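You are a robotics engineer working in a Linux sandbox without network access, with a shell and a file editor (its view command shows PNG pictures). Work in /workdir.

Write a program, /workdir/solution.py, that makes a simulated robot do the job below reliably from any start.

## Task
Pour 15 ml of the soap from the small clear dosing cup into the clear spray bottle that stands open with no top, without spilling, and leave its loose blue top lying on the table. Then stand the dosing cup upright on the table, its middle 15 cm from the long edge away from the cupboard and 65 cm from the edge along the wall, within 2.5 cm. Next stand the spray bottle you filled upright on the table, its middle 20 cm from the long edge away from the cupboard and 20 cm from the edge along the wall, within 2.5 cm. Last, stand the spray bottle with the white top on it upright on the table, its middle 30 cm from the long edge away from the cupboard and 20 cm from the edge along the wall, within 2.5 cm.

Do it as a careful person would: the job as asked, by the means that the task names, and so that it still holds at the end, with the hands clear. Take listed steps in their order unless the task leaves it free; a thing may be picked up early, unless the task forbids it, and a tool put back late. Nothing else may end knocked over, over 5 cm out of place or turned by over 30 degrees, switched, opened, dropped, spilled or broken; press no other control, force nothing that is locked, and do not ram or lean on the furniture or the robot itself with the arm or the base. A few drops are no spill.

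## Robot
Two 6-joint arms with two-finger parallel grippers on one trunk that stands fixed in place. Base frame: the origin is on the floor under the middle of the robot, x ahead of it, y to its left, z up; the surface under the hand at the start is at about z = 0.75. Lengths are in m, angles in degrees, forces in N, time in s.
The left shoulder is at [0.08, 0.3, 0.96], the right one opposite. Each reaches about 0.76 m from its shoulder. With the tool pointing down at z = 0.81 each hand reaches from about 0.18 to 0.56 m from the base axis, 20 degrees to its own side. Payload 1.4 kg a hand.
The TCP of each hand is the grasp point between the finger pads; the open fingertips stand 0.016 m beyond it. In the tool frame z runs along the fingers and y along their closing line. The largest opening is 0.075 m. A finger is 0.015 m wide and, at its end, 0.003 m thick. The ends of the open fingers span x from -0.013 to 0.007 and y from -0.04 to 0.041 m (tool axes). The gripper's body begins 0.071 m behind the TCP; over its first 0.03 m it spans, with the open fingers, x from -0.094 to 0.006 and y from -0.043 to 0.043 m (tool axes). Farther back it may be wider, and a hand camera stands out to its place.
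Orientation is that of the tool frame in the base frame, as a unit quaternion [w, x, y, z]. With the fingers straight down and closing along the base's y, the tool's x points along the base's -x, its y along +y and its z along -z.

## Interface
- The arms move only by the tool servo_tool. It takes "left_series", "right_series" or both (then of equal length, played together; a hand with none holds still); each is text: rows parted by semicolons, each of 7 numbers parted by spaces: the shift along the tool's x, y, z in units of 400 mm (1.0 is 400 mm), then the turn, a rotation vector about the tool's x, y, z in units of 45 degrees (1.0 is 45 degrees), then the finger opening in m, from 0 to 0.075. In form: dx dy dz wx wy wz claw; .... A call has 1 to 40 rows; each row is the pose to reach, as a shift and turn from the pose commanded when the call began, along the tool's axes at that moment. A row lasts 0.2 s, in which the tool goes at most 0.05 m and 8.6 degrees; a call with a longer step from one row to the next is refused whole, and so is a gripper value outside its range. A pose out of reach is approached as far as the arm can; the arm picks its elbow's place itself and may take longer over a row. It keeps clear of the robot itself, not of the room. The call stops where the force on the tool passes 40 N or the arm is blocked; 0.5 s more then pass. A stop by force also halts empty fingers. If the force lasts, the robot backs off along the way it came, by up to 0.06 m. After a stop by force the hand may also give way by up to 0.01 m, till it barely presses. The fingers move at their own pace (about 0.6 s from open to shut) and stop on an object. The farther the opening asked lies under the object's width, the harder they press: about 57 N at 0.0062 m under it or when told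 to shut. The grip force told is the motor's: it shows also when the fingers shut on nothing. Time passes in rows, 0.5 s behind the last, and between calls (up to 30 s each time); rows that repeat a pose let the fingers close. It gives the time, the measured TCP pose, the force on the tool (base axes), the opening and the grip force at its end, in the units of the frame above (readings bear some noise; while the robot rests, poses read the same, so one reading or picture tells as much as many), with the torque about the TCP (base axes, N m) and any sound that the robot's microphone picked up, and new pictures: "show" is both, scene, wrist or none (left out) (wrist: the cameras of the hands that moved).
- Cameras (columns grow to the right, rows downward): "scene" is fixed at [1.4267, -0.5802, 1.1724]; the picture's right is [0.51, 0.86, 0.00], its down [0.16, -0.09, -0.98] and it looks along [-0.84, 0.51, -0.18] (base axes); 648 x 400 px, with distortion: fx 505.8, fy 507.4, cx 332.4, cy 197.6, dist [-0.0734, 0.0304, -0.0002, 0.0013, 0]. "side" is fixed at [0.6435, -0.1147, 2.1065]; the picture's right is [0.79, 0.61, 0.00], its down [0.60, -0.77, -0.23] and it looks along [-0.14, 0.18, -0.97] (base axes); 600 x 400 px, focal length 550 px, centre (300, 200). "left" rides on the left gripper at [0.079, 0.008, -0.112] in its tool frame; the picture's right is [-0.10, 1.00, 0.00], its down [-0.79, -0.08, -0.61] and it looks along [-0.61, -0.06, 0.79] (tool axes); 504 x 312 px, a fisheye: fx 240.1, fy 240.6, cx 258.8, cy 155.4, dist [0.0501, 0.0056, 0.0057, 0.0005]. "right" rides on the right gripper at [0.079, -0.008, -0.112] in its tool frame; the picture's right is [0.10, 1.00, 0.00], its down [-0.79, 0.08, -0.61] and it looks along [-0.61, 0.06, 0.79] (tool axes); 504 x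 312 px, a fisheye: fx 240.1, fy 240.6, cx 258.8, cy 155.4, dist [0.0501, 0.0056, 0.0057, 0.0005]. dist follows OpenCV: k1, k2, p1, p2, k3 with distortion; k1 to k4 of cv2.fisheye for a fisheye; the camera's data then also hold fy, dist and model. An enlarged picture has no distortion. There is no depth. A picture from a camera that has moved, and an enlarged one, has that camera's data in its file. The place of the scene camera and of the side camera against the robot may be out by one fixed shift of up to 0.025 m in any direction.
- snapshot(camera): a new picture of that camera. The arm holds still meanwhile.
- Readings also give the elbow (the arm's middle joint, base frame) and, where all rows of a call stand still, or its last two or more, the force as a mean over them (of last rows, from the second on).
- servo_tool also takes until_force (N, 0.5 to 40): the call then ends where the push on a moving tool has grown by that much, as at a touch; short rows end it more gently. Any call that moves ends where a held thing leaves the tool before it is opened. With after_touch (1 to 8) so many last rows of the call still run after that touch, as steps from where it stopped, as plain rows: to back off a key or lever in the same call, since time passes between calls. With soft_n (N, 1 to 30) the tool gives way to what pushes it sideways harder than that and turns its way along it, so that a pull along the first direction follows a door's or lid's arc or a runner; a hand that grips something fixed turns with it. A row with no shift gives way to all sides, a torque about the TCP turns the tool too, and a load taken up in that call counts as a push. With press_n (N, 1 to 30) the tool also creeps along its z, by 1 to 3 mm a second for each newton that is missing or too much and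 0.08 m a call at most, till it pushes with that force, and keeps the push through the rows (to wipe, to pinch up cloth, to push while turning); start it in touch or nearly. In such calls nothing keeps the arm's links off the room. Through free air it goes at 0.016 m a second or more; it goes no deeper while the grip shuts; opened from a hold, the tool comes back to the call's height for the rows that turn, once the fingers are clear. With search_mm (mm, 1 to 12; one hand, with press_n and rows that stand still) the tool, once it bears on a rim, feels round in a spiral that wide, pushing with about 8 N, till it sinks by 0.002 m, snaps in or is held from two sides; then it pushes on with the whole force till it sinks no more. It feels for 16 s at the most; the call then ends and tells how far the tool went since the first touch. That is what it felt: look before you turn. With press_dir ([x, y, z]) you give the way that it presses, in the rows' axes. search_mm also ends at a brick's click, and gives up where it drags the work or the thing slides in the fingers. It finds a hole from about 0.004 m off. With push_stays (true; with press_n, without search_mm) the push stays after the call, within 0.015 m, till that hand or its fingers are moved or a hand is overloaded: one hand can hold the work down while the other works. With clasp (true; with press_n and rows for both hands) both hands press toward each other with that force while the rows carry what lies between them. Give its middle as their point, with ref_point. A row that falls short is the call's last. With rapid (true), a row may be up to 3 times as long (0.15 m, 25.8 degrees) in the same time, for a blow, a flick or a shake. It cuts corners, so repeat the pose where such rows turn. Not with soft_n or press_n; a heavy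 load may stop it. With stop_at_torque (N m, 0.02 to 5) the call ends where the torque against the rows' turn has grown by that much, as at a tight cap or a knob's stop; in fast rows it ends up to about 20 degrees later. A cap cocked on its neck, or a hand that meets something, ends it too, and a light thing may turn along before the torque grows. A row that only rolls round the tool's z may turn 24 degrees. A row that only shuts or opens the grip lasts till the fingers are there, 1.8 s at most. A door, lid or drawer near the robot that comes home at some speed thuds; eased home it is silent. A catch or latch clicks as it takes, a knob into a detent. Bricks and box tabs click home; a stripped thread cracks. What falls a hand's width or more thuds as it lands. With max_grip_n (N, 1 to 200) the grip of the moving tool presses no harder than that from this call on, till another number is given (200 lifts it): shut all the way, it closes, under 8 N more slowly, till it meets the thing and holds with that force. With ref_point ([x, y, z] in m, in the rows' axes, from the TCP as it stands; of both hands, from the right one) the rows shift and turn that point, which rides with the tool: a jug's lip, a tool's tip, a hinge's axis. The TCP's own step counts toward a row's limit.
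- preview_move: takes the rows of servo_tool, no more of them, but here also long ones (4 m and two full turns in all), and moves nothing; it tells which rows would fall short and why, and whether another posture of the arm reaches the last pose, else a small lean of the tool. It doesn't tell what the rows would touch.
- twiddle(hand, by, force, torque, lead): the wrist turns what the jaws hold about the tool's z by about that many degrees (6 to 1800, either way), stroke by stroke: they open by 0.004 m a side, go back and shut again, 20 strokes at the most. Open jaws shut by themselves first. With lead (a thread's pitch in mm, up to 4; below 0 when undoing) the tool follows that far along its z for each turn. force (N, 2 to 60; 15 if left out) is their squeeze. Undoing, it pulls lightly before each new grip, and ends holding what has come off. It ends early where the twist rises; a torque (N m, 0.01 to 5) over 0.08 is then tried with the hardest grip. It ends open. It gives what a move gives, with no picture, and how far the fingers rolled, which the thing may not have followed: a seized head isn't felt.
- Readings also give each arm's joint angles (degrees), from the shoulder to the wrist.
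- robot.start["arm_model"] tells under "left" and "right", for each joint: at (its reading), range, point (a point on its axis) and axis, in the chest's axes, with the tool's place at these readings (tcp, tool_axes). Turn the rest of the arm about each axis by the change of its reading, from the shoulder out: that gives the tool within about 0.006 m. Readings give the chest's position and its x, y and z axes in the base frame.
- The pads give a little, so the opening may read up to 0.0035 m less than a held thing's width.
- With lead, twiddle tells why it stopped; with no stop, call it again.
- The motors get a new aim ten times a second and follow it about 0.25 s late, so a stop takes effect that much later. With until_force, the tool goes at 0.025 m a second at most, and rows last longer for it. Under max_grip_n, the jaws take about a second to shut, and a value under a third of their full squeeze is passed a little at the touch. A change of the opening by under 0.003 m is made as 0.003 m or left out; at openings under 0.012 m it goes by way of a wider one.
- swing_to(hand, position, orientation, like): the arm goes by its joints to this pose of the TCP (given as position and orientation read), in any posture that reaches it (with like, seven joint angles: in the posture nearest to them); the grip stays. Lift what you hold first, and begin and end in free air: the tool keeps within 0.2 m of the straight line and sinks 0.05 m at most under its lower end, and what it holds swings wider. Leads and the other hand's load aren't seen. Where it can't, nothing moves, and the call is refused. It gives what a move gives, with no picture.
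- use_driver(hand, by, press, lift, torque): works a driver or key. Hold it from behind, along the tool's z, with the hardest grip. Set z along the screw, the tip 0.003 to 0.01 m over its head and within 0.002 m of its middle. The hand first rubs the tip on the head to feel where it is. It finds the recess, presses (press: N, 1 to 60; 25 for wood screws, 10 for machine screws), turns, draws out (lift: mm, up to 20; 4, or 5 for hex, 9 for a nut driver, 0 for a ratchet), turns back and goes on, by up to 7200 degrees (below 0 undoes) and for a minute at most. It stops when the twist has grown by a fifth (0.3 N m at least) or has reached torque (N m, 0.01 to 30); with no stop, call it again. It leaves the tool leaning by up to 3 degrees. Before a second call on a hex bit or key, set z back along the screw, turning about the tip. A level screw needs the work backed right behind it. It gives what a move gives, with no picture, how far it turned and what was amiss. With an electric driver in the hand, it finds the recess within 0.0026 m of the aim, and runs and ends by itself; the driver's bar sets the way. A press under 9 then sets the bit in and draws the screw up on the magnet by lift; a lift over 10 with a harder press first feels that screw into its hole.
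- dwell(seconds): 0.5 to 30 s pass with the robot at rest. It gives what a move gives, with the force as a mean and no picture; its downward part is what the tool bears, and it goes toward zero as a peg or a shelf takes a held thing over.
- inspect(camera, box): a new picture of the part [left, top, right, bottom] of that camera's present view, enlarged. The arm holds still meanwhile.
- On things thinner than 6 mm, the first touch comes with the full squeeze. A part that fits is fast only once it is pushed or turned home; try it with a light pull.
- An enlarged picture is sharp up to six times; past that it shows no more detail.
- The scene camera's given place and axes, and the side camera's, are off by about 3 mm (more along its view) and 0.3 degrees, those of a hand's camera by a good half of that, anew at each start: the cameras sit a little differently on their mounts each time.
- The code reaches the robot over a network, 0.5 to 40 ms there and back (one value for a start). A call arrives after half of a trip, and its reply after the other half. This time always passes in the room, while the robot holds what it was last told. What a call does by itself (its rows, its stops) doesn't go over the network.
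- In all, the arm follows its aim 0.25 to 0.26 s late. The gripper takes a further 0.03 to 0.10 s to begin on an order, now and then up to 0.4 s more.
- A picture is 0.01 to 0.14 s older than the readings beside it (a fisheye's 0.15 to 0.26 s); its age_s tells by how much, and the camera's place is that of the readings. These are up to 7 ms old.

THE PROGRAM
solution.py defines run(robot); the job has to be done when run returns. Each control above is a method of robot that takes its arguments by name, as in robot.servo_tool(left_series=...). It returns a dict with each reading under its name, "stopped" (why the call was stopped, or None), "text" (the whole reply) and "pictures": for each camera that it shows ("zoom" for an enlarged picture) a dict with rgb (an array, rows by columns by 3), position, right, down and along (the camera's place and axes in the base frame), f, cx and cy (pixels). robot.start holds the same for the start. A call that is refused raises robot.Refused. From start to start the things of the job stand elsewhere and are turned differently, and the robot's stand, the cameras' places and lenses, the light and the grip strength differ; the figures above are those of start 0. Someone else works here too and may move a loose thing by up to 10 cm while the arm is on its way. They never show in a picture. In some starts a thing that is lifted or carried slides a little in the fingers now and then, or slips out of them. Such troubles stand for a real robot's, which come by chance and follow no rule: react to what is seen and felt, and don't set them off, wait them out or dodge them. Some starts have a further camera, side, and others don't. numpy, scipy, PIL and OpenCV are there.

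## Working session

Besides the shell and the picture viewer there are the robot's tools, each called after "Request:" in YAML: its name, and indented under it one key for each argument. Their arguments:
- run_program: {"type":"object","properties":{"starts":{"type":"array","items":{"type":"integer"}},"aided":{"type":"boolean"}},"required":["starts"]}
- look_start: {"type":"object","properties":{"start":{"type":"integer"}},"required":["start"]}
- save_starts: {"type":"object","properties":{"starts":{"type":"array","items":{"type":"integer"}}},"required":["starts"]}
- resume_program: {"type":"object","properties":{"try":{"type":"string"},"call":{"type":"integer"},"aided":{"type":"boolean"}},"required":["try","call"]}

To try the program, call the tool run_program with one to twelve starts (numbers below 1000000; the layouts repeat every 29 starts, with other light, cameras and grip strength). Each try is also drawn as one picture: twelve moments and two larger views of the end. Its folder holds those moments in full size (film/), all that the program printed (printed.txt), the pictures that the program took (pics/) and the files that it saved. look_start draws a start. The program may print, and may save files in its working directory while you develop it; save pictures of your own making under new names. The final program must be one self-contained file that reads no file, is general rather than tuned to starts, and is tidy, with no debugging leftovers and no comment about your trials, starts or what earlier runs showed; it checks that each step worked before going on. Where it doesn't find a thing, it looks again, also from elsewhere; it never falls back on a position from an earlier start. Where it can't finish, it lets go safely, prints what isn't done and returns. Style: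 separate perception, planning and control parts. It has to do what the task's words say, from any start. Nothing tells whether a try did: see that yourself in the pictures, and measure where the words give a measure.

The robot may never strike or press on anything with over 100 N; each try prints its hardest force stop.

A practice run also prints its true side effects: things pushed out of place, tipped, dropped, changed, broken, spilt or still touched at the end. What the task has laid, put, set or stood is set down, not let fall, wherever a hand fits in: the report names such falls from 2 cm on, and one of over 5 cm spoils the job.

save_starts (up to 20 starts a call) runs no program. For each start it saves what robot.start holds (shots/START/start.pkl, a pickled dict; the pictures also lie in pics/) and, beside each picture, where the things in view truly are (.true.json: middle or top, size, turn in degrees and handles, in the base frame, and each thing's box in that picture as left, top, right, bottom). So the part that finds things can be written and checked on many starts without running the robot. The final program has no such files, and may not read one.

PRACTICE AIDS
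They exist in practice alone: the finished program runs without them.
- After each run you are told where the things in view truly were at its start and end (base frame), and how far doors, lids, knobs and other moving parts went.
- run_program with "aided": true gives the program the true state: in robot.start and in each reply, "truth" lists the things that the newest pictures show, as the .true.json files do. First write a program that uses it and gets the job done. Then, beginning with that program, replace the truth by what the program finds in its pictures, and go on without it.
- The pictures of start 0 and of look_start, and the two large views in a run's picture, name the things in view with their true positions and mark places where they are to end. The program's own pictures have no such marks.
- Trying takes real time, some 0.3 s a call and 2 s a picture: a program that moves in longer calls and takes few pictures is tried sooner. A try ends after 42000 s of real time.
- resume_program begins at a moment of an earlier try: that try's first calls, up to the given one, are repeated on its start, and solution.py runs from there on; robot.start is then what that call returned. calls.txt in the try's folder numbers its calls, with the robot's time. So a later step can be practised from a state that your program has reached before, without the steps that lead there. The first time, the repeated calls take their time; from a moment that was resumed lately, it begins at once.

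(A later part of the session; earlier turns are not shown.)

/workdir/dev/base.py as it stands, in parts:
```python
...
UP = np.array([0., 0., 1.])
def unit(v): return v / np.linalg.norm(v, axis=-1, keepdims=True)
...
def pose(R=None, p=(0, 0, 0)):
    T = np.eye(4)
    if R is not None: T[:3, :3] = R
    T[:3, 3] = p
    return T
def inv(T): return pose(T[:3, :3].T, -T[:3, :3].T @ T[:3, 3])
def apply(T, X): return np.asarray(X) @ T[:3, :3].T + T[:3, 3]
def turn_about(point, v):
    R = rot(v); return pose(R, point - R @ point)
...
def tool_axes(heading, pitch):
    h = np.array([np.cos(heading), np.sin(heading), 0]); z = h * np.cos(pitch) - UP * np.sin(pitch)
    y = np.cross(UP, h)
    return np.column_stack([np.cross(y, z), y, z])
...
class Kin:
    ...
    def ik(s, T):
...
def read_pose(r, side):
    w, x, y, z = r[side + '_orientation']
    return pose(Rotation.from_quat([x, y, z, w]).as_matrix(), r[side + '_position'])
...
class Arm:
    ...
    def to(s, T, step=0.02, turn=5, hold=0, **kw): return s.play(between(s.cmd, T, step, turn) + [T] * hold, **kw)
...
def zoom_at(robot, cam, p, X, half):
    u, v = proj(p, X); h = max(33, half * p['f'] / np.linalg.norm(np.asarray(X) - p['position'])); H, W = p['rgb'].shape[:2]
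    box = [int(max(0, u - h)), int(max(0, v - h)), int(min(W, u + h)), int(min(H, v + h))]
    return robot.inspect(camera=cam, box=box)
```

View /workdir/dev/a.png

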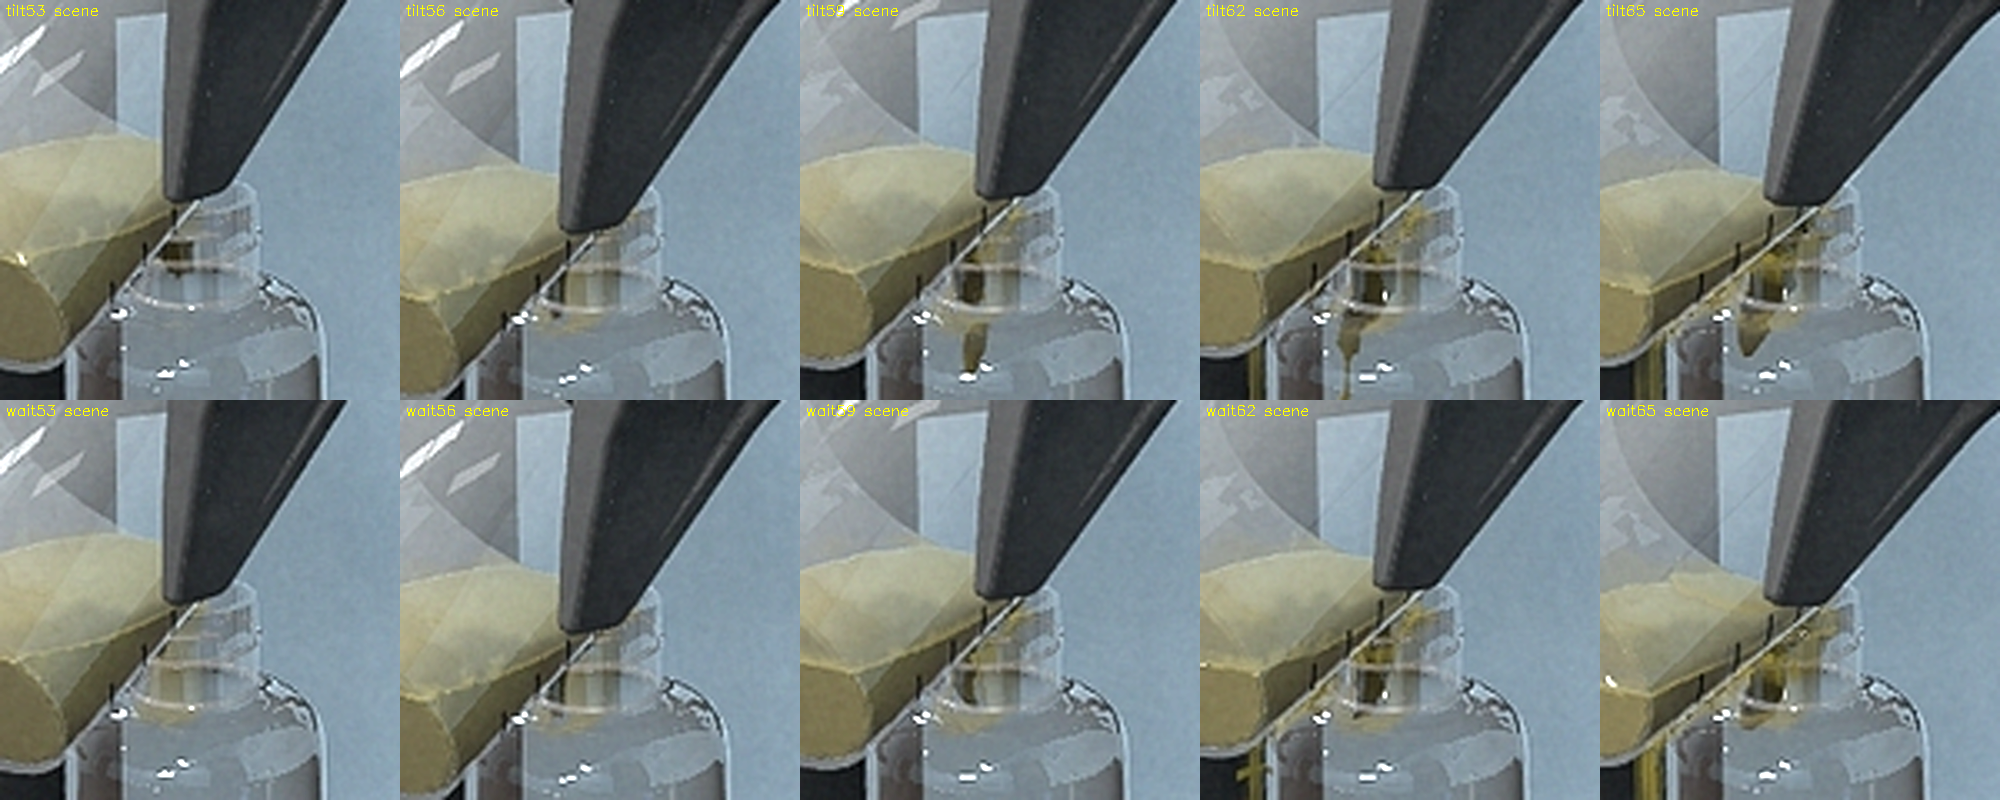

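```bash
cd /workdir && cat > dev/t_edge.py <<'E'
import sys; sys.path.insert(0,'dev')
from base import *
o=pickle.load(open('runs/005_start16/e2.pkl','rb'))
def edges(rgb,s=1.0):
    im=cv2.GaussianBlur(np.sqrt(rgb.astype(np.float32)+8),(0,0),s)
    im=im-cv2.GaussianBlur(im,(0,0),3*s)*0.8
    gx=cv2.Sobel(im,cv2.CV_32F,1,0); gy=cv2.Sobel(im,cv2.CV_32F,0,1)
    a=(gx*gx-gy*gy).sum(2); b=2*(gx*gy).sum(2); m=np.sqrt(np.hypot(a,b)); th=0.5*np.arctan2(b,a)
    m=m/np.median(m)
    e=cv2.Canny((m*np.cos(th)*100).astype(np.int16),(m*np.sin(th)*100).astype(np.int16),200,350,L2gradient=True)
    return e
def g(tag,cam,i=-1): 
    rgb=[x for x in o if x['tag']==tag and x['cam']==cam][i]['pic']['rgb']
    im=(255*(rgb[:,:,::-1]/255.)**0.7).astype(np.uint8); im[edges(rgb)>0]=(0,255,0)
    return cv2.resize(im,(648,400))
rows=[[g('slim','left'),g('bot','left',0),g('pre','right')],[g('tilt50','scene'),g('tilt68','right'),g('tilt68','left')]]
cv2.imwrite('dev/a.png',np.vstack([np.hstack(r) for r in rows]))
E
python3 dev/t_edge.py
```

```text
(no output)
```

View /workdir/dev/a.png

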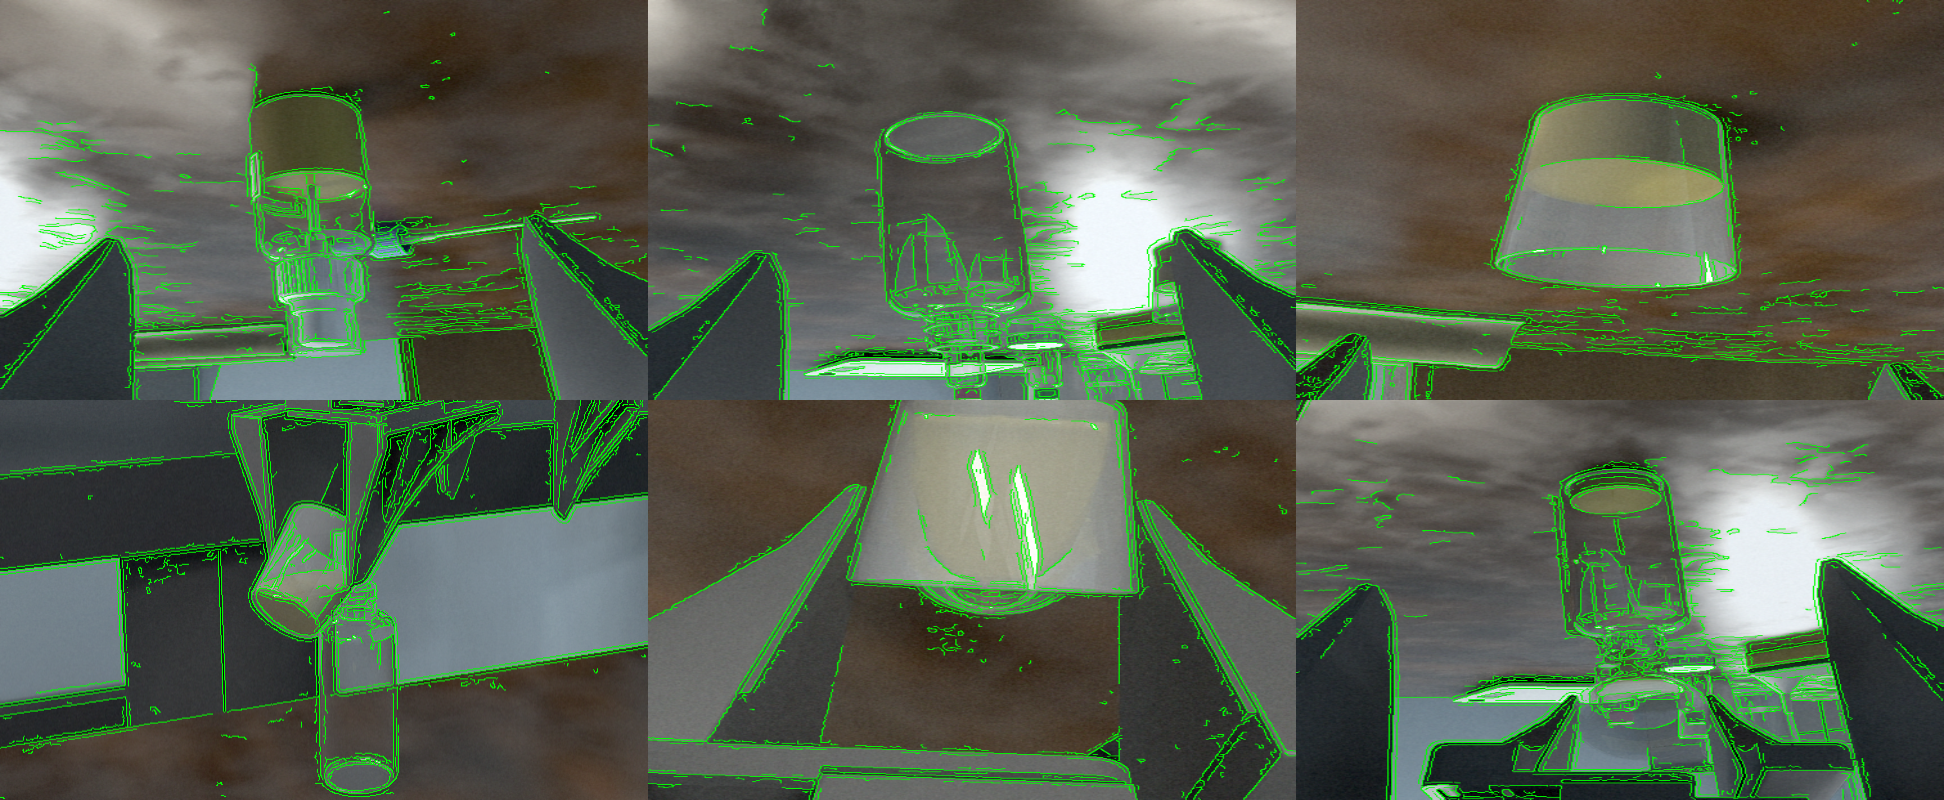

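```bash
cd /workdir && cat > dev/e3.py <<'E'
def run(robot):
    arms={s:Arm(robot,s) for s in('left','right')}; P=dict(robot.start['pictures'])
    T={t['name']:t for t in robot.start['truth']}
    O=dict(cup=np.array(T['dosing cup']['centre']),bot=np.array(T['tall spray bottle']['centre']),slim=np.array(T['slim spray bottle']['centre'])+[0,0,.014])
    out=[]
    mounts={s:inv(read_pose(robot.start,s))@pose(np.column_stack([P[s][k] for k in('right','down','along')]),P[s]['position']) for s in ('left','right')}
    def look(tag,cam,X,half):
        p=dict(P[cam])
        if cam in mounts:
            C=arms[cam].T@mounts[cam]; p.update(right=C[:3,0],down=C[:3,1],along=C[:3,2],position=C[:3,3])
        try: r=zoom_at(robot,cam,p,X,half)
        except robot.Refused as e: return
        tr={t['name']:t for t in r['truth']}
        out.append(dict(tag=tag,cam=cam,pic=r['pictures']['zoom'],truth=tr,T=arms['right'].T,TL=arms['left'].T)); return tr
    for n,X in O.items():
        for cam in ('scene','side'): look(n,cam,X,0.075 if n!='cup' else 0.05)
    for n,s in [('cup','right'),('bot','left'),('slim','left')]:
        X=O[n]; a=arms[s]; h=np.arctan2(X[1]-a.kin.points[0][1],X[0]-0.06); hv=np.array([np.cos(h),np.sin(h),0])
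        a.to(pose(a.cmd[:3,:3],[*a.cmd[:2,3],0.95]),step=0.04,turn=8)
        for pitch,back,z in [(65,0.09,0.92),(48,0.06,0.89)]:
            G=pose(tool_axes(h,np.radians(pitch)),[*(X-back*hv)[:2],z])
            if a.kin.ik(G) is None: continue
            a.to(G,step=0.04,turn=8); look(n,s,X,0.07 if n!='cup' else 0.045)
    pickle.dump(out,open('e3.pkl','wb'))
E
cat dev/base.py dev/e3.py > solution.py
```

```text
(no output)
```

Request:
run_program:
  starts: [3,4,8,12,24,35]
  aided: true

```text
start 3: the program ran to its end; ended at 11 s after 21 calls; force stops 0; side effects: none; picture: runs/006_start3/film.png
truly, at the start (base frame, m): dosing cup middle [0.575, -0.212, 0.774], turned -147.0 degrees; tall spray bottle middle [0.453, 0.02, 0.803], turned -23.0 degrees; table top top [0.7, -0.175, 0.75], turned 0.0 degrees; slim spray bottle middle [0.5, 0.12, 0.795], turned 0.0 degrees; white spray button middle [0.5, 0.12, 0.859], slid to -0.0 (shut 0.0, open 0.005); spray hood middle [0.5, 0.12, 0.856], turned 0.0 degrees; spray top middle [0.5, 0.12, 0.803], turned 0.0 degrees; jar lid middle [0.59, -0.35, 0.779], turned 0.0 degrees; travel jar middle [0.59, -0.35, 0.766], turned 0.0 degrees; bottle cap middle [0.6, -0.48, 0.831], turned -85.0 degrees; medium travel bottle middle [0.6, -0.48, 0.793], turned -85.0 degrees; spray top middle [0.65, 0.132, 0.762], turned 0.0 degrees; sponge middle [0.72, -0.35, 0.766]; bottle cap middle [0.69, -0.485, 0.831], turned -95.0 degrees; medium travel bottle middle [0.69, -0.485, 0.793], turned -95.0 degrees; blue spray button middle [0.65, 0.069, 0.762], slid to -0.0 (shut 0.0, open 0.005)
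truly, at the end (base frame, m): dosing cup middle [0.575, -0.212, 0.774], turned -147.0 degrees; tall spray bottle middle [0.453, 0.02, 0.803], turned -23.0 degrees; table top top [0.7, -0.175, 0.75], turned 0.0 degrees; slim spray bottle middle [0.5, 0.12, 0.795], turned 0.0 degrees; white spray button middle [0.5, 0.12, 0.859], slid to -0.0 (shut 0.0, open 0.005); spray hood middle [0.5, 0.12, 0.856], turned 0.0 degrees; spray top middle [0.5, 0.12, 0.803], turned 0.0 degrees; jar lid middle [0.59, -0.35, 0.779], turned 0.0 degrees; travel jar middle [0.59, -0.35, 0.766], turned 0.0 degrees; spray top middle [0.65, 0.132, 0.762], turned 0.0 degrees; blue spray button middle [0.65, 0.069, 0.762], slid to -0.0 (shut 0.0, open 0.005); sponge middle [0.72, -0.35, 0.766]; bottle cap middle [0.6, -0.48, 0.831], turned -85.0 degrees; medium travel bottle middle [0.6, -0.48, 0.793], turned -85.0 degrees; bottle cap middle [0.69, -0.485, 0.831], turned -95.0 degrees; medium travel bottle middle [0.69, -0.485, 0.793], turned -95.0 degrees
truly, parts that move: white spray button slides from 0 (shut) to 5 (open) mm: -0 at the start, -0 to -0 on the way, -0 at the end; blue spray button slides from 0 (shut) to 5 (open) mm: -0 at the start, -0 to -0 on the way, -0 at the end

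start 4: the program ran to its end; ended at 12 s after 21 calls; force stops 0; side effects: none; picture: runs/006_start4/film.png
truly, at the start (base frame, m): dosing cup middle [0.576, -0.175, 0.774], turned 179.0 degrees; tall spray bottle middle [0.453, 0.04, 0.803], turned 60.0 degrees; table top top [0.8, -0.125, 0.75], turned 0.0 degrees; slim spray bottle middle [0.6, 0.17, 0.795], turned 0.0 degrees; white spray button middle [0.6, 0.17, 0.859], slid to -0.0 (shut 0.0, open 0.005); spray hood middle [0.6, 0.17, 0.856], turned 0.0 degrees; spray top middle [0.6, 0.17, 0.803], turned 0.0 degrees; jar lid middle [0.69, -0.3, 0.779], turned 0.0 degrees; travel jar middle [0.69, -0.3, 0.766], turned 0.0 degrees; bottle cap middle [0.7, -0.43, 0.831], turned -85.0 degrees; medium travel bottle middle [0.7, -0.43, 0.793], turned -85.0 degrees; spray top middle [0.75, 0.182, 0.762], turned 0.0 degrees; blue spray button middle [0.75, 0.119, 0.762], slid to -0.0 (shut 0.0, open 0.005); bottle cap middle [0.79, -0.435, 0.831], turned -95.0 degrees; medium travel bottle middle [0.79, -0.435, 0.793], turned -95.0 degrees; sponge middle [0.82, -0.3, 0.766]
truly, at the end (base frame, m): dosing cup middle [0.576, -0.175, 0.774], turned 179.0 degrees; tall spray bottle middle [0.453, 0.04, 0.803], turned 60.0 degrees; table top top [0.8, -0.125, 0.75], turned 0.0 degrees; slim spray bottle middle [0.6, 0.17, 0.795], turned 0.0 degrees; white spray button middle [0.6, 0.17, 0.859], slid to -0.0 (shut 0.0, open 0.005); spray hood middle [0.6, 0.17, 0.856], turned 0.0 degrees; spray top middle [0.6, 0.17, 0.803], turned 0.0 degrees; jar lid middle [0.69, -0.3, 0.779], turned 0.0 degrees; spray top middle [0.75, 0.182, 0.762], turned 0.0 degrees; blue spray button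 middle [0.75, 0.119, 0.762], slid to -0.0 (shut 0.0, open 0.005); travel jar middle [0.69, -0.3, 0.766], turned 0.0 degrees; bottle cap middle [0.7, -0.43, 0.831], turned -85.0 degrees; medium travel bottle middle [0.7, -0.43, 0.793], turned -85.0 degrees; sponge middle [0.82, -0.3, 0.766]; bottle cap middle [0.79, -0.435, 0.831], turned -95.0 degrees; medium travel bottle middle [0.79, -0.435, 0.793], turned -95.0 degrees
truly, parts that move: white spray button slides from 0 (shut) to 5 (open) mm: -0 at the start, -0 to -0 on the way, -0 at the end; blue spray button slides from 0 (shut) to 5 (open) mm: -0 at the start, -0 to -0 on the way, -0 at the end

start 8: the program ran to its end; ended at 11 s after 19 calls; force stops 0; side effects: none; picture: runs/006_start8/film.png
truly, at the start (base frame, m): dosing cup middle [0.637, 0.004, 0.774], turned 71.0 degrees; tall spray bottle middle [0.426, 0.039, 0.803], turned 163.0 degrees; table top top [0.8, -0.125, 0.75], turned 0.0 degrees; slim spray bottle middle [0.6, 0.17, 0.795], turned 0.0 degrees; white spray button middle [0.6, 0.17, 0.859], slid to -0.0 (shut 0.0, open 0.005); spray hood middle [0.6, 0.17, 0.856], turned 0.0 degrees; spray top middle [0.6, 0.17, 0.803], turned 0.0 degrees; jar lid middle [0.69, -0.3, 0.779], turned 0.0 degrees; travel jar middle [0.69, -0.3, 0.766], turned 0.0 degrees; bottle cap middle [0.7, -0.43, 0.831], turned -85.0 degrees; medium travel bottle middle [0.7, -0.43, 0.793], turned -85.0 degrees; spray top middle [0.75, 0.182, 0.762], turned 0.0 degrees; blue spray button middle [0.75, 0.119, 0.762], slid to -0.0 (shut 0.0, open 0.005); bottle cap middle [0.79, -0.435, 0.831], turned -95.0 degrees; medium travel bottle middle [0.79, -0.435, 0.793], turned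 -95.0 degrees; sponge middle [0.82, -0.3, 0.766]
truly, at the end (base frame, m): dosing cup middle [0.637, 0.004, 0.774], turned 71.0 degrees; tall spray bottle middle [0.426, 0.039, 0.803], turned 163.0 degrees; table top top [0.8, -0.125, 0.75], turned 0.0 degrees; slim spray bottle middle [0.6, 0.17, 0.795], turned 0.0 degrees; white spray button middle [0.6, 0.17, 0.859], slid to -0.0 (shut 0.0, open 0.005); spray hood middle [0.6, 0.17, 0.856], turned 0.0 degrees; spray top middle [0.6, 0.17, 0.803], turned 0.0 degrees; spray top middle [0.75, 0.182, 0.762], turned 0.0 degrees; blue spray button middle [0.75, 0.119, 0.762], slid to -0.0 (shut 0.0, open 0.005); jar lid middle [0.69, -0.3, 0.779], turned 0.0 degrees; travel jar middle [0.69, -0.3, 0.766], turned 0.0 degrees; sponge middle [0.82, -0.3, 0.766]; bottle cap middle [0.7, -0.43, 0.831], turned -85.0 degrees; medium travel bottle middle [0.7, -0.43, 0.793], turned -85.0 degrees; pump swivel middle [0.958, 0.351, 0.893], turned to 0.0 degrees (shut 0.0, open 360.0); pump collar middle [0.958, 0.351, 0.825], turned -3.0 degrees
truly, parts that move: white spray button slides from 0 (shut) to 5 (open) mm: -0 at the start, -0 to -0 on the way, -0 at the end; blue spray button slides from 0 (shut) to 5 (open) mm: -0 at the start, -0 to -0 on the way, -0 at the end; pump swivel turns from 0 (shut) to 360 (open) degrees: 0 at the start, 0 to 0 on the way, 0 at the end

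start 12: the program ran to its end; ended at 11 s after 21 calls; force stops 0; side effects: none; picture: runs/006_start12/film.png
truly, at the start (base frame, m): dosing cup middle [0.619, -0.033, 0.774], turned 177.0 degrees; tall spray bottle middle [0.483, -0.034, 0.803], turned -42.0 degrees; table top top [0.75, -0.175, 0.75], turned 0.0 degrees; slim spray bottle middle [0.55, 0.12, 0.795], turned 0.0 degrees; white spray button middle [0.55, 0.12, 0.859], slid to -0.0 (shut 0.0, open 0.005); spray hood middle [0.55, 0.12, 0.856], turned 0.0 degrees; spray top middle [0.55, 0.12, 0.803], turned 0.0 degrees; jar lid middle [0.64, -0.35, 0.779], turned 0.0 degrees; travel jar middle [0.64, -0.35, 0.766], turned 0.0 degrees; bottle cap middle [0.65, -0.48, 0.831], turned -85.0 degrees; medium travel bottle middle [0.65, -0.48, 0.793], turned -85.0 degrees; spray top middle [0.7, 0.132, 0.762], turned 0.0 degrees; bottle cap middle [0.74, -0.485, 0.831], turned -95.0 degrees; sponge middle [0.77, -0.35, 0.766]; medium travel bottle middle [0.74, -0.485, 0.793], turned -95.0 degrees; blue spray button middle [0.7, 0.069, 0.762], slid to -0.0 (shut 0.0, open 0.005)
truly, at the end (base frame, m): dosing cup middle [0.619, -0.033, 0.774], turned 177.0 degrees; tall spray bottle middle [0.483, -0.034, 0.803], turned -42.0 degrees; table top top [0.75, -0.175, 0.75], turned 0.0 degrees; slim spray bottle middle [0.55, 0.12, 0.795], turned 0.0 degrees; white spray button middle [0.55, 0.12, 0.859], slid to -0.0 (shut 0.0, open 0.005); spray hood middle [0.55, 0.12, 0.856], turned 0.0 degrees; spray top middle [0.55, 0.12, 0.803], turned 0.0 degrees; blue spray button middle [0.7, 0.069, 0.762], slid to -0.0 (shut 0.0, open 0.005); spray top middle [0.7, 0.132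, 0.762], turned 0.0 degrees; jar lid middle [0.64, -0.35, 0.779], turned 0.0 degrees; travel jar middle [0.64, -0.35, 0.766], turned 0.0 degrees; sponge middle [0.77, -0.35, 0.766]; bottle cap middle [0.65, -0.48, 0.831], turned -85.0 degrees; medium travel bottle middle [0.65, -0.48, 0.793], turned -85.0 degrees
truly, parts that move: white spray button slides from 0 (shut) to 5 (open) mm: -0 at the start, -0 to -0 on the way, -0 at the end; blue spray button slides from 0 (shut) to 5 (open) mm: -0 at the start, -0 to -0 on the way, -0 at the end; pump swivel turns from 0 (shut) to 360 (open) degrees: 0 at the start, 0 to 0 on the way, 0 at the end

start 24: the program ran to its end; ended at 12 s after 21 calls; force stops 0; side effects: none; picture: runs/006_start24/film.png
truly, at the start (base frame, m): dosing cup middle [0.529, -0.115, 0.774], turned 29.0 degrees; tall spray bottle middle [0.426, -0.014, 0.803], turned 178.0 degrees; table top top [0.85, -0.175, 0.75], turned 0.0 degrees; slim spray bottle middle [0.65, 0.12, 0.795], turned 0.0 degrees; white spray button middle [0.65, 0.12, 0.859], slid to -0.0 (shut 0.0, open 0.005); spray hood middle [0.65, 0.12, 0.856], turned 0.0 degrees; spray top middle [0.65, 0.12, 0.803], turned 0.0 degrees; jar lid middle [0.74, -0.35, 0.779], turned 0.0 degrees; travel jar middle [0.74, -0.35, 0.766], turned 0.0 degrees; bottle cap middle [0.75, -0.48, 0.831], turned -85.0 degrees; medium travel bottle middle [0.75, -0.48, 0.793], turned -85.0 degrees
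truly, at the end (base frame, m): dosing cup middle [0.529, -0.115, 0.774], turned 29.0 degrees; tall spray bottle middle [0.426, -0.014, 0.803], turned 178.0 degrees; table top top [0.85, -0.175, 0.75], turned 0.0 degrees; slim spray bottle middle [0.65, 0.12, 0.795], turned 0.0 degrees; white spray button middle [0.65, 0.12, 0.859], slid to -0.0 (shut 0.0, open 0.005); spray hood middle [0.65, 0.12, 0.856], turned 0.0 degrees; spray top middle [0.65, 0.12, 0.803], turned 0.0 degrees; spray top middle [0.8, 0.132, 0.762], turned 0.0 degrees; blue spray button middle [0.8, 0.069, 0.762], slid to -0.0 (shut 0.0, open 0.005); jar lid middle [0.74, -0.35, 0.779], turned 0.0 degrees; travel jar middle [0.74, -0.35, 0.766], turned 0.0 degrees; bottle cap middle [0.75, -0.48, 0.831], turned -85.0 degrees; pump collar middle [1.008, 0.301, 0.825], turned -3.0 degrees; pump swivel middle [1.008, 0.301, 0.893], turned to 0.0 degrees (shut 0.0, open 360.0)
truly, parts that move: white spray button slides from 0 (shut) to 5 (open) mm: -0 at the start, -0 to -0 on the way, -0 at the end; blue spray button slides from 0 (shut) to 5 (open) mm: -0 at the start, -0 to -0 on the way, -0 at the end; pump swivel turns from 0 (shut) to 360 (open) degrees: 0 at the start, 0 to 0 on the way, 0 at the end

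start 35: the program ran to its end; ended at 11 s after 19 calls; force stops 0; side effects: none; picture: runs/006_start35/film.png
truly, at the start (base frame, m): dosing cup middle [0.685, -0.054, 0.774], turned -163.0 degrees; tall spray bottle middle [0.551, 0.025, 0.803], turned 46.0 degrees; table top top [0.75, -0.125, 0.75], turned 0.0 degrees; slim spray bottle middle [0.55, 0.17, 0.795], turned 0.0 degrees; white spray button middle [0.55, 0.17, 0.859], slid to -0.0 (shut 0.0, open 0.005); spray hood middle [0.55, 0.17, 0.856], turned 0.0 degrees; spray top middle [0.55, 0.17, 0.803], turned 0.0 degrees; jar lid middle [0.64, -0.3, 0.779], turned 0.0 degrees; travel jar middle [0.64, -0.3, 0.766], turned 0.0 degrees; bottle cap middle [0.65, -0.43, 0.831], turned -85.0 degrees; medium travel bottle middle [0.65, -0.43, 0.793], turned -85.0 degrees; spray top middle [0.7, 0.182, 0.762], turned 0.0 degrees; bottle cap middle [0.74, -0.435, 0.831], turned -95.0 degrees; blue spray button middle [0.7, 0.119, 0.762], slid to -0.0 (shut 0.0, open 0.005); medium travel bottle middle [0.74, -0.435, 0.793], turned -95.0 degrees; sponge middle [0.77, -0.3, 0.766]
truly, at the end (base frame, m): dosing cup middle [0.685, -0.054, 0.774], turned -163.0 degrees; tall spray bottle middle [0.551, 0.025, 0.803], turned 46.0 degrees; table top top [0.75, -0.125, 0.75], turned 0.0 degrees; slim spray bottle middle [0.55, 0.17, 0.795], turned 0.0 degrees; white spray button middle [0.55, 0.17, 0.859], slid to -0.0 (shut 0.0, open 0.005); spray hood middle [0.55, 0.17, 0.856], turned 0.0 degrees; spray top middle [0.55, 0.17, 0.803], turned 0.0 degrees; jar lid middle [0.64, -0.3, 0.779], turned 0.0 degrees; spray top middle [0.7, 0.182, 0.762], turned 0.0 degrees; travel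 jar middle [0.64, -0.3, 0.766], turned 0.0 degrees; blue spray button middle [0.7, 0.119, 0.762], slid to -0.0 (shut 0.0, open 0.005); sponge middle [0.77, -0.3, 0.766]; bottle cap middle [0.65, -0.43, 0.831], turned -85.0 degrees; medium travel bottle middle [0.65, -0.43, 0.793], turned -85.0 degrees; bottle cap middle [0.74, -0.435, 0.831], turned -95.0 degrees; medium travel bottle middle [0.74, -0.435, 0.793], turned -95.0 degrees
truly, parts that move: white spray button slides from 0 (shut) to 5 (open) mm: -0 at the start, -0 to -0 on the way, -0 at the end; blue spray button slides from 0 (shut) to 5 (open) mm: -0 at the start, -0 to -0 on the way, -0 at the end
```

```bash
cd /workdir
python3 - <<'E'
import sys,glob; sys.path.insert(0,'dev')
from base import *
def load(s): return pickle.load(open(f'runs/006_start{s}/e3.pkl','rb'))
ims=[]
for s,tag,cam,i in [(24,'bot','scene',0),(3,'bot','scene',0),(4,'bot','left',0),(4,'bot','left',1),(24,'slim','scene',0),(3,'slim','left',0),(24,'cup','scene',0),(4,'cup','right',0)]:
    p=[x for x in load(s) if x['tag']==tag and x['cam']==cam][i]['pic']
    im=p['rgb'][:,:,::-1]; H,W=im.shape[:2]; w=int(H*0.4); im=im[:,W//2-w:W//2+w]
    if cam in('left','right'): im=im[::-1,::-1]
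    ims.append(np.clip(cv2.resize(im,(500,625),interpolation=cv2.INTER_CUBIC)*1.8,0,255).astype(np.uint8))
cv2.imwrite('dev/a.png',np.vstack([np.hstack(ims[:4]),np.hstack(ims[4:])]))
E
```

```text
(no output)
```

View /workdir/dev/a.png

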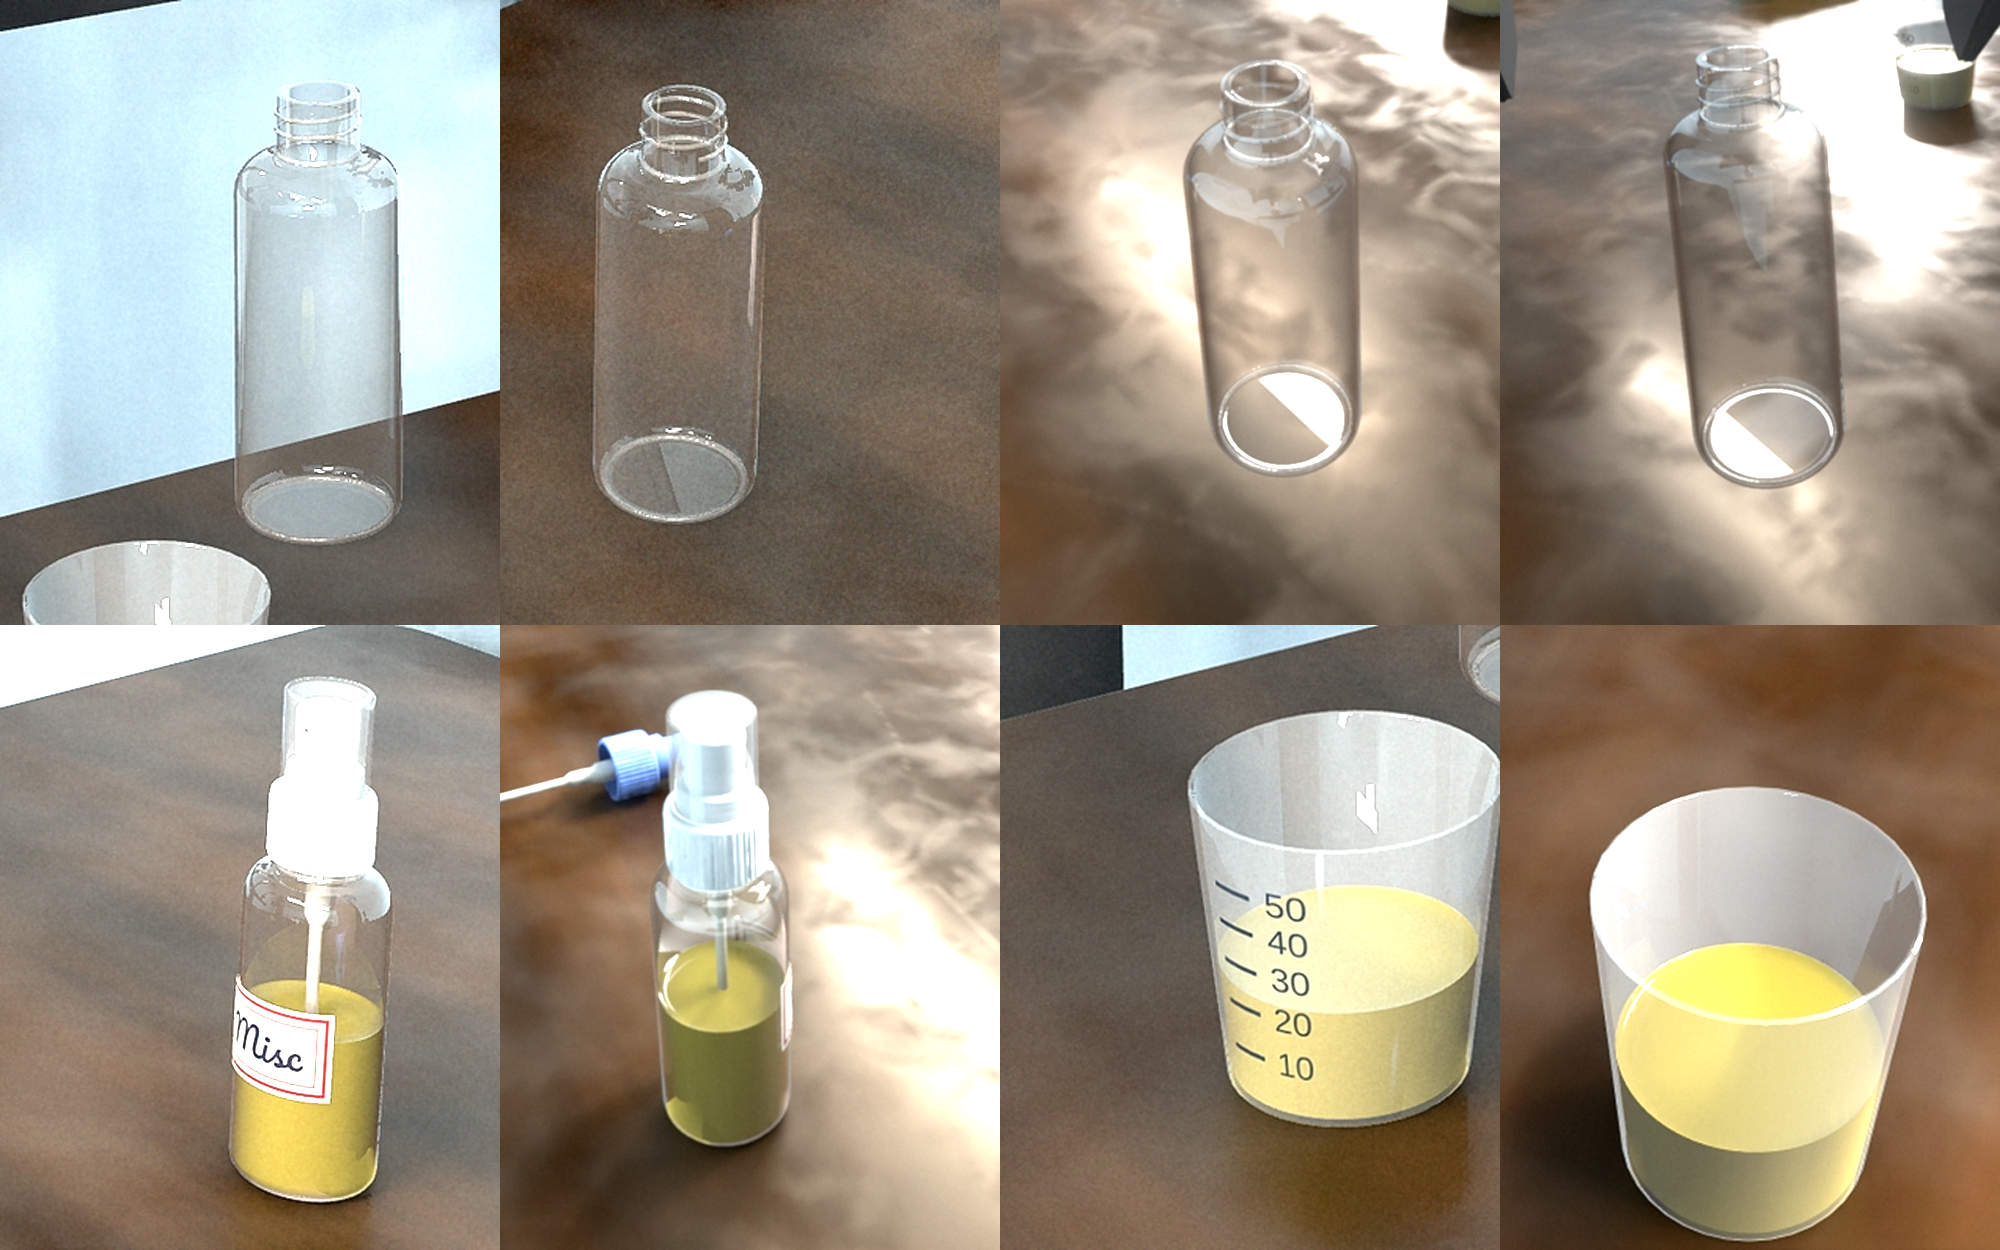

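```bash
cd /workdir && cat > dev/vis.py <<'E'
def arc(r, z, wide, high, start, stop):
    a = np.radians(np.linspace(start, stop, 7))
    return list(zip(r + wide * np.cos(a), z + high * np.sin(a)))

class Shape:
    def __init__(self, name, outline, rings):
        self.name = name
        corners = np.array(outline) / 1000
        self.rings = np.array(rings) / 1000
        self.radius, self.height = corners.max(0)
        self.middle = UP * self.height / 2
        points, normals = [], []
        for a, b in zip(corners, corners[1:]):
            count = int(np.linalg.norm(b - a) / 0.002)
            for t in np.linspace(0, 1, count + 1) if count > 1 else [0.5]:
                points.append(a + t * (b - a))
                normals.append(unit(b - a)[::-1] * [1, -1])
        self.points, self.normals = self.revolve(points), self.revolve(normals)

    @staticmethod
    def revolve(profile):
        r, z = np.transpose(profile)[:, :, None]
        a = np.linspace(0, 2 * np.pi, 60, endpoint=False)
        return np.stack([r * np.cos(a), r * np.sin(a), z + 0 * a], -1)

    def contour(self, T, eye):
        eye = apply(inv(T), eye)
        both = np.concatenate([self.points, self.normals], -1)
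        facing = (self.normals * (eye - self.points)).sum(-1)
        found = []
        for a, b, fa, fb in ((both[:-1], both[1:], facing[:-1], facing[1:]),
                             (both, np.roll(both, 1, 1), facing, np.roll(facing, 1, 1))):
            i = fa * fb < 0
            found.append(a[i] + (b[i] - a[i]) * (fa[i] / (fa[i] - fb[i]))[:, None])
        for (r, _), ring in zip(self.rings, self.revolve(self.rings)):
            ring = ring[::2 if r < 0.012 else 1]
            found.append(np.hstack([ring, np.cross(np.cross(UP, ring), ring - eye)]))
        found = np.vstack(found)
        return apply(T, found[:, :3]), unit(found[:, 3:]) @ T[:3, :3].T

CUP = Shape('cup', [(0, 0), (19.3, 0), (24.5, 48)], [(24.5, 48)])
TALL = Shape('bot', [(0, 0), *arc(17, 3, 3, 3, -90, 0), *arc(9.9, 81, 10.1, 10, 0, 90), (9.9, 105.5)], [(9.9, 105.5), (7.7, 105.5), (17,1)])
SLIM = Shape('slim', [(0, 0), *arc(13.5, 3, 3, 3, -90, 0), *arc(9.9, 68, 6.6, 7, 0, 70), (12, 76), (12, 93.5), (10.3, 93.6), (10.3, 117.5), (0,117.5)], [(10.3, 117.5)])

class View:
    def __init__(self, picture):
        self.rgb = picture['rgb']
        self.eye = np.array(picture['position'], float)
        self.axes = np.array([picture[k] for k in ('right', 'down', 'along')], float)
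        self.f, self.centre = picture['f'], np.array([picture['cx'], picture['cy']])
        self.cache = {}

    def project(self, X):
        d = (X - self.eye) @ self.axes.T
        return self.centre + self.f * d[..., :2] / np.maximum(d[..., 2:], 1e-3)

    def pixel(self, X):
        return (X - self.eye) @ self.axes[2] / self.f

    def sample(self, image, X):
        return cv2.remap(image, self.project(X).astype(np.float32), None, cv2.INTER_LINEAR)

    def edges(self, X):
        sigma = round(max(1.0, 0.0003 / max(self.pixel(X), 1e-4)), 1)
        if sigma not in self.cache:
            image = cv2.GaussianBlur(np.sqrt(self.rgb.astype(np.float32) + 8), (0, 0), sigma * 0.9)
            gx, gy = cv2.Sobel(image, -1, 1, 0), cv2.Sobel(image, -1, 0, 1)
            field = np.dstack([(gx * gx - gy * gy).sum(2), 2 * (gx * gy).sum(2)])
            size = np.sqrt(np.linalg.norm(field, axis=2)) + 1e-4
            around = cv2.GaussianBlur(size, (0, 0), 4 * sigma)
            strength = np.tanh(np.maximum(size - 0.8*around, 0) / (around + 1.5 * np.percentile(size, 40)))
            self.cache[sigma] = (field * (strength / size ** 2)[..., None]).astype(np.float32)
        return self.cache[sigma]

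    def directions(self, X, N):
        t = unit(self.project(X + 1e-3 * np.cross(N, X - self.eye)) - self.project(X) + 1e-12)
        return np.stack([t[:, 1] ** 2 - t[:, 0] ** 2, -2 * t[:, 0] * t[:, 1]], -1)

def scan(view, shape, T, shifts, blur):
    middle = apply(T, shape.middle)
    X, N = (a[::2] for a in shape.contour(T, view.eye))
    field = cv2.GaussianBlur(view.edges(middle), (0, 0), max(blur / view.pixel(middle), 0.3))
    return np.einsum('spk,pk->s', view.sample(field, X + shifts[:, None]), view.directions(X, N)) / len(X)

def responses(view, X, N, offsets):
    field = view.sample(view.edges(X.mean(0)), X[:, None] + N[:, None] * offsets[:, None])
    size = np.linalg.norm(field, axis=2) + 1e-6
    return size * np.maximum((field * view.directions(X, N)[:, None]).sum(2) / size, 0) ** 4

def refine(view, shape, T, prior, lean, widths=(2.5,2.5, 1.8, 1.8,1.2,1.2, 0.8, 0.8, 0.5, 0.5, 0.4,0.4)):
    for width in widths:
        middle = apply(T, shape.middle)
        width = max(width / 1000, 1.0 * view.pixel(middle))
        offsets = np.linspace(-2.5, 2.5, 31) * width
        X, N = shape.contour(T, view.eye)
        raw = responses(view, X, N, offsets)
        like = raw ** 3 * np.exp(-0.5 * (offsets / width) ** 2) + 1e-9
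        shift = like @ offsets / like.sum(1)
        support = like.max(1) ** (1 / 3)
        A = np.hstack([N, np.cross(X - middle, N)])
        weight = support ** 2 / (4*width) ** 2
        info = A.T @ (A * weight[:, None]) + np.diag([0.03 ** -2] * 3 + [lean ** -2] * 3)
        pull = np.r_[0, 0, 0, np.cross(T[:3, 2], prior[:3, 2]) / lean ** 2]
        step = np.linalg.solve(info, A.T @ (weight * shift * 1.3) + pull)
        T = pose(None, step[:3]) @ turn_about(middle, step[3:]) @ T
    return T, np.minimum(support/0.4,1).mean(), info

def fit(view, shape, prior, reach, lean):
    middle = apply(prior, shape.middle)
    ray = unit(middle - view.eye); across = unit(np.cross(ray, view.axes[1]))
    span = np.arange(-reach, reach + 1e-6, 0.0015)
    grid = span[:, None, None] * across + span[:, None] * np.cross(ray, across)
    distance = np.linalg.norm(middle - view.eye)
    starts = []
    for roll in np.linspace(-1.5, 1.5, 3) * lean if lean > 0.02 else [0]:
        n = int(reach / (0.05 * distance) + 0.5)
        for depth in np.arange(-n, n + 1) * 0.05 * distance:
            T = pose(None, ray * depth) @ turn_about(middle, ray * roll) @ prior
            score = scan(view, shape, T, grid.reshape(-1, 3), 0.0008).reshape(grid.shape[:2])
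            for i, j in zip(*np.nonzero(score == cv2.dilate(score, np.ones((5, 5))))):
                starts.append((score[i, j], pose(None, grid[i, j]) @ T))
    starts.sort(key=lambda s: -s[0])
    return max((refine(view, shape, T, prior, lean) for _, T in starts[:6]), key=lambda f: f[1])
E
cat > dev/tools.py <<'E'
import sys,glob,time,json; sys.path.insert(0,'/workdir/dev')
from base import *
exec(open('/workdir/dev/vis.py').read())
np.set_printoptions(precision=2,suppress=True,linewidth=200)
TN=dict(cup='dosing cup',bot='tall spray bottle',slim='slim spray bottle')
SH=dict(cup=CUP,bot=TALL,slim=SLIM)
def overlay(view,items,size=(330,400),text='',gain=1.6,margin=1.15,X0=None):
    X=np.vstack([s.contour(T,view.eye)[0] for s,T in items]); uv=view.project(X)
    b=uv if X0 is None else view.project(X0)
    c=(b.min(0)+b.max(0))/2; k=min(size/(np.ptp(b,axis=0)*margin))
    M=np.array([[k,0,size[0]/2-k*c[0]],[0,k,size[1]/2-k*c[1]]])
    im=cv2.warpAffine((255*(view.rgb[:,:,::-1]/255.)**0.7).astype(np.uint8),M,size,flags=cv2.INTER_CUBIC)
    for p in uv@M[:,:2].T+M[:,2]: cv2.circle(im,tuple((p*16).astype(int)),10,(0,0,255),-1,cv2.LINE_AA,4)
    cv2.putText(im,text,(3,14),0,0.45,(0,255,255)); return im
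def sheet(ims,n,f='/workdir/dev/a.png'):
    ims=list(ims)
    while len(ims)%n: ims.append(ims[0]*0)
    cv2.imwrite(f,np.vstack([np.hstack(ims[i:i+n]) for i in range(0,len(ims),n)]))
E
cat > dev/t_fit.py <<'E'
from tools import *
res=[];ims=[]
for f in sorted(glob.glob('runs/006_*/e3.pkl')):
    for x in pickle.load(open(f,'rb')):
        v=View(x['pic']); sh=SH[x['tag']]
        if TN[x['tag']] not in x['truth']: continue
        c=x['truth'][TN[x['tag']]]['centre']; T0=pose(None,[c[0],c[1],0.75])
        t=time.time(); T,sc,info=fit(v,sh,T0,0.03,np.radians(0.3 if x['cam'] in('scene','side') else 4))
        s='%s %s %s %.2f'%(f[14:16],x['tag'],x['cam'],sc)
        if 'start3/' in f or 'start24' in f or sc<0.7: print(s,(T[:3,3]-T0[:3,3])*1e3,np.degrees(T[:2,2]),'%.2fs'%(time.time()-t))
        res.append((f,x,T,sc)); ims.append((x['tag'],overlay(v,[(sh,T)],text=s)))
pickle.dump(res,open('dev/fits.pkl','wb'))
sheet(sum([[i for t,i in ims if t==k][4:10] for k in SH],[]),6)
E
python3 dev/t_fit.py
```

```text
12 slim side 0.65 [-7.65  6.91 -4.7 ] [-0.07 -0.04] 0.17s
12 slim left 0.66 [-11.33  12.57 -11.99] [3.32 0.7 ] 0.47s
24 cup scene 1.00 [ 5.38 13.16  1.49] [0.01 0.08] 0.17s
24 cup side 1.00 [ 8.88 12.23 -2.99] [ 0.05 -0.01] 0.10s
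24 bot scene 0.77 [-1.15 16.91 -1.15] [ 0.03 -0.03] 0.22s
24 bot side 0.88 [ 8.84 14.03 -6.9 ] [ 0.09 -0.03] 0.17s
24 slim scene 0.78 [ 5.23 14.73 -0.37] [0.13 0.12] 0.21s
24 slim side 0.69 [ 11.34  16.38 -12.84] [ 0.12 -0.11] 0.18s
24 cup right 0.91 [ 5.38 16.77  6.48] [-0.72 -1.95] 0.35s
24 cup right 0.91 [ 7.09 10.41  8.72] [-1.59 -1.19] 0.32s
24 bot left 0.72 [ -1.05 -41.13  12.1 ] [-2.63  2.16] 0.46s
24 bot left 0.76 [  3.57 -19.7   13.05] [-2.07 -0.18] 0.58s
24 slim left 0.64 [14.01 -5.04  2.69] [-1.54  0.3 ] 0.43s
24 slim left 0.55 [ 15.26 -10.22  14.76] [-2.02 -0.83] 0.56s
3/ cup scene 1.00 [-14.39 -11.03   2.55] [0.02 0.04] 0.19s
3/ cup side 0.98 [-16.09 -11.86   0.9 ] [-0.02  0.02] 0.11s
3/ bot scene 0.83 [-13.14 -12.61   3.96] [0.02 0.03] 0.20s
3/ bot side 0.91 [-15.59 -12.72  -3.92] [-0.    0.04] 0.20s
3/ slim scene 0.66 [-15.78  -9.53   0.81] [0.09 0.08] 0.21s
3/ slim side 0.73 [-16.93 -12.59   4.39] [-0.16 -0.04] 0.19s
3/ cup right 1.00 [-1.17  2.67 -4.6 ] [ 1.1  -0.81] 0.32s
3/ cup right 1.00 [ 6.14  3.02 -3.92] [-0.29 -0.84] 0.32s
3/ bot left 0.83 [ 6.62 -8.61 -1.53] [-0.38 -1.76] 0.45s
3/ bot left 0.88 [10.56 -4.29 -0.17] [-0.96 -1.59] 0.55s
3/ slim left 0.65 [ 5.55  7.75 -4.31] [-0.19 -1.86] 0.47s
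3/ slim left 0.72 [11.37  0.31 -1.4 ] [-0.11 -2.11] 0.51s
35 slim side 0.70 [ 16.15  15.71 -10.09] [-0.14 -0.1 ] 0.21s
4/ slim scene 0.69 [-23.52  -0.43  -3.12] [-0.01  0.01] 0.23s
4/ slim side 0.69 [-20.36  -0.15  -6.11] [ 0.05 -0.01] 0.22s
4/ slim left 0.66 [-0.34  4.31 -1.69] [-0.14  1.19] 0.46s
8/ slim side 0.70 [  9.61  -8.07 -10.15] [ 0.02 -0.06] 0.18s
8/ slim left 0.69 [3.76 4.2  1.81] [-1.01  1.48] 0.48s
```

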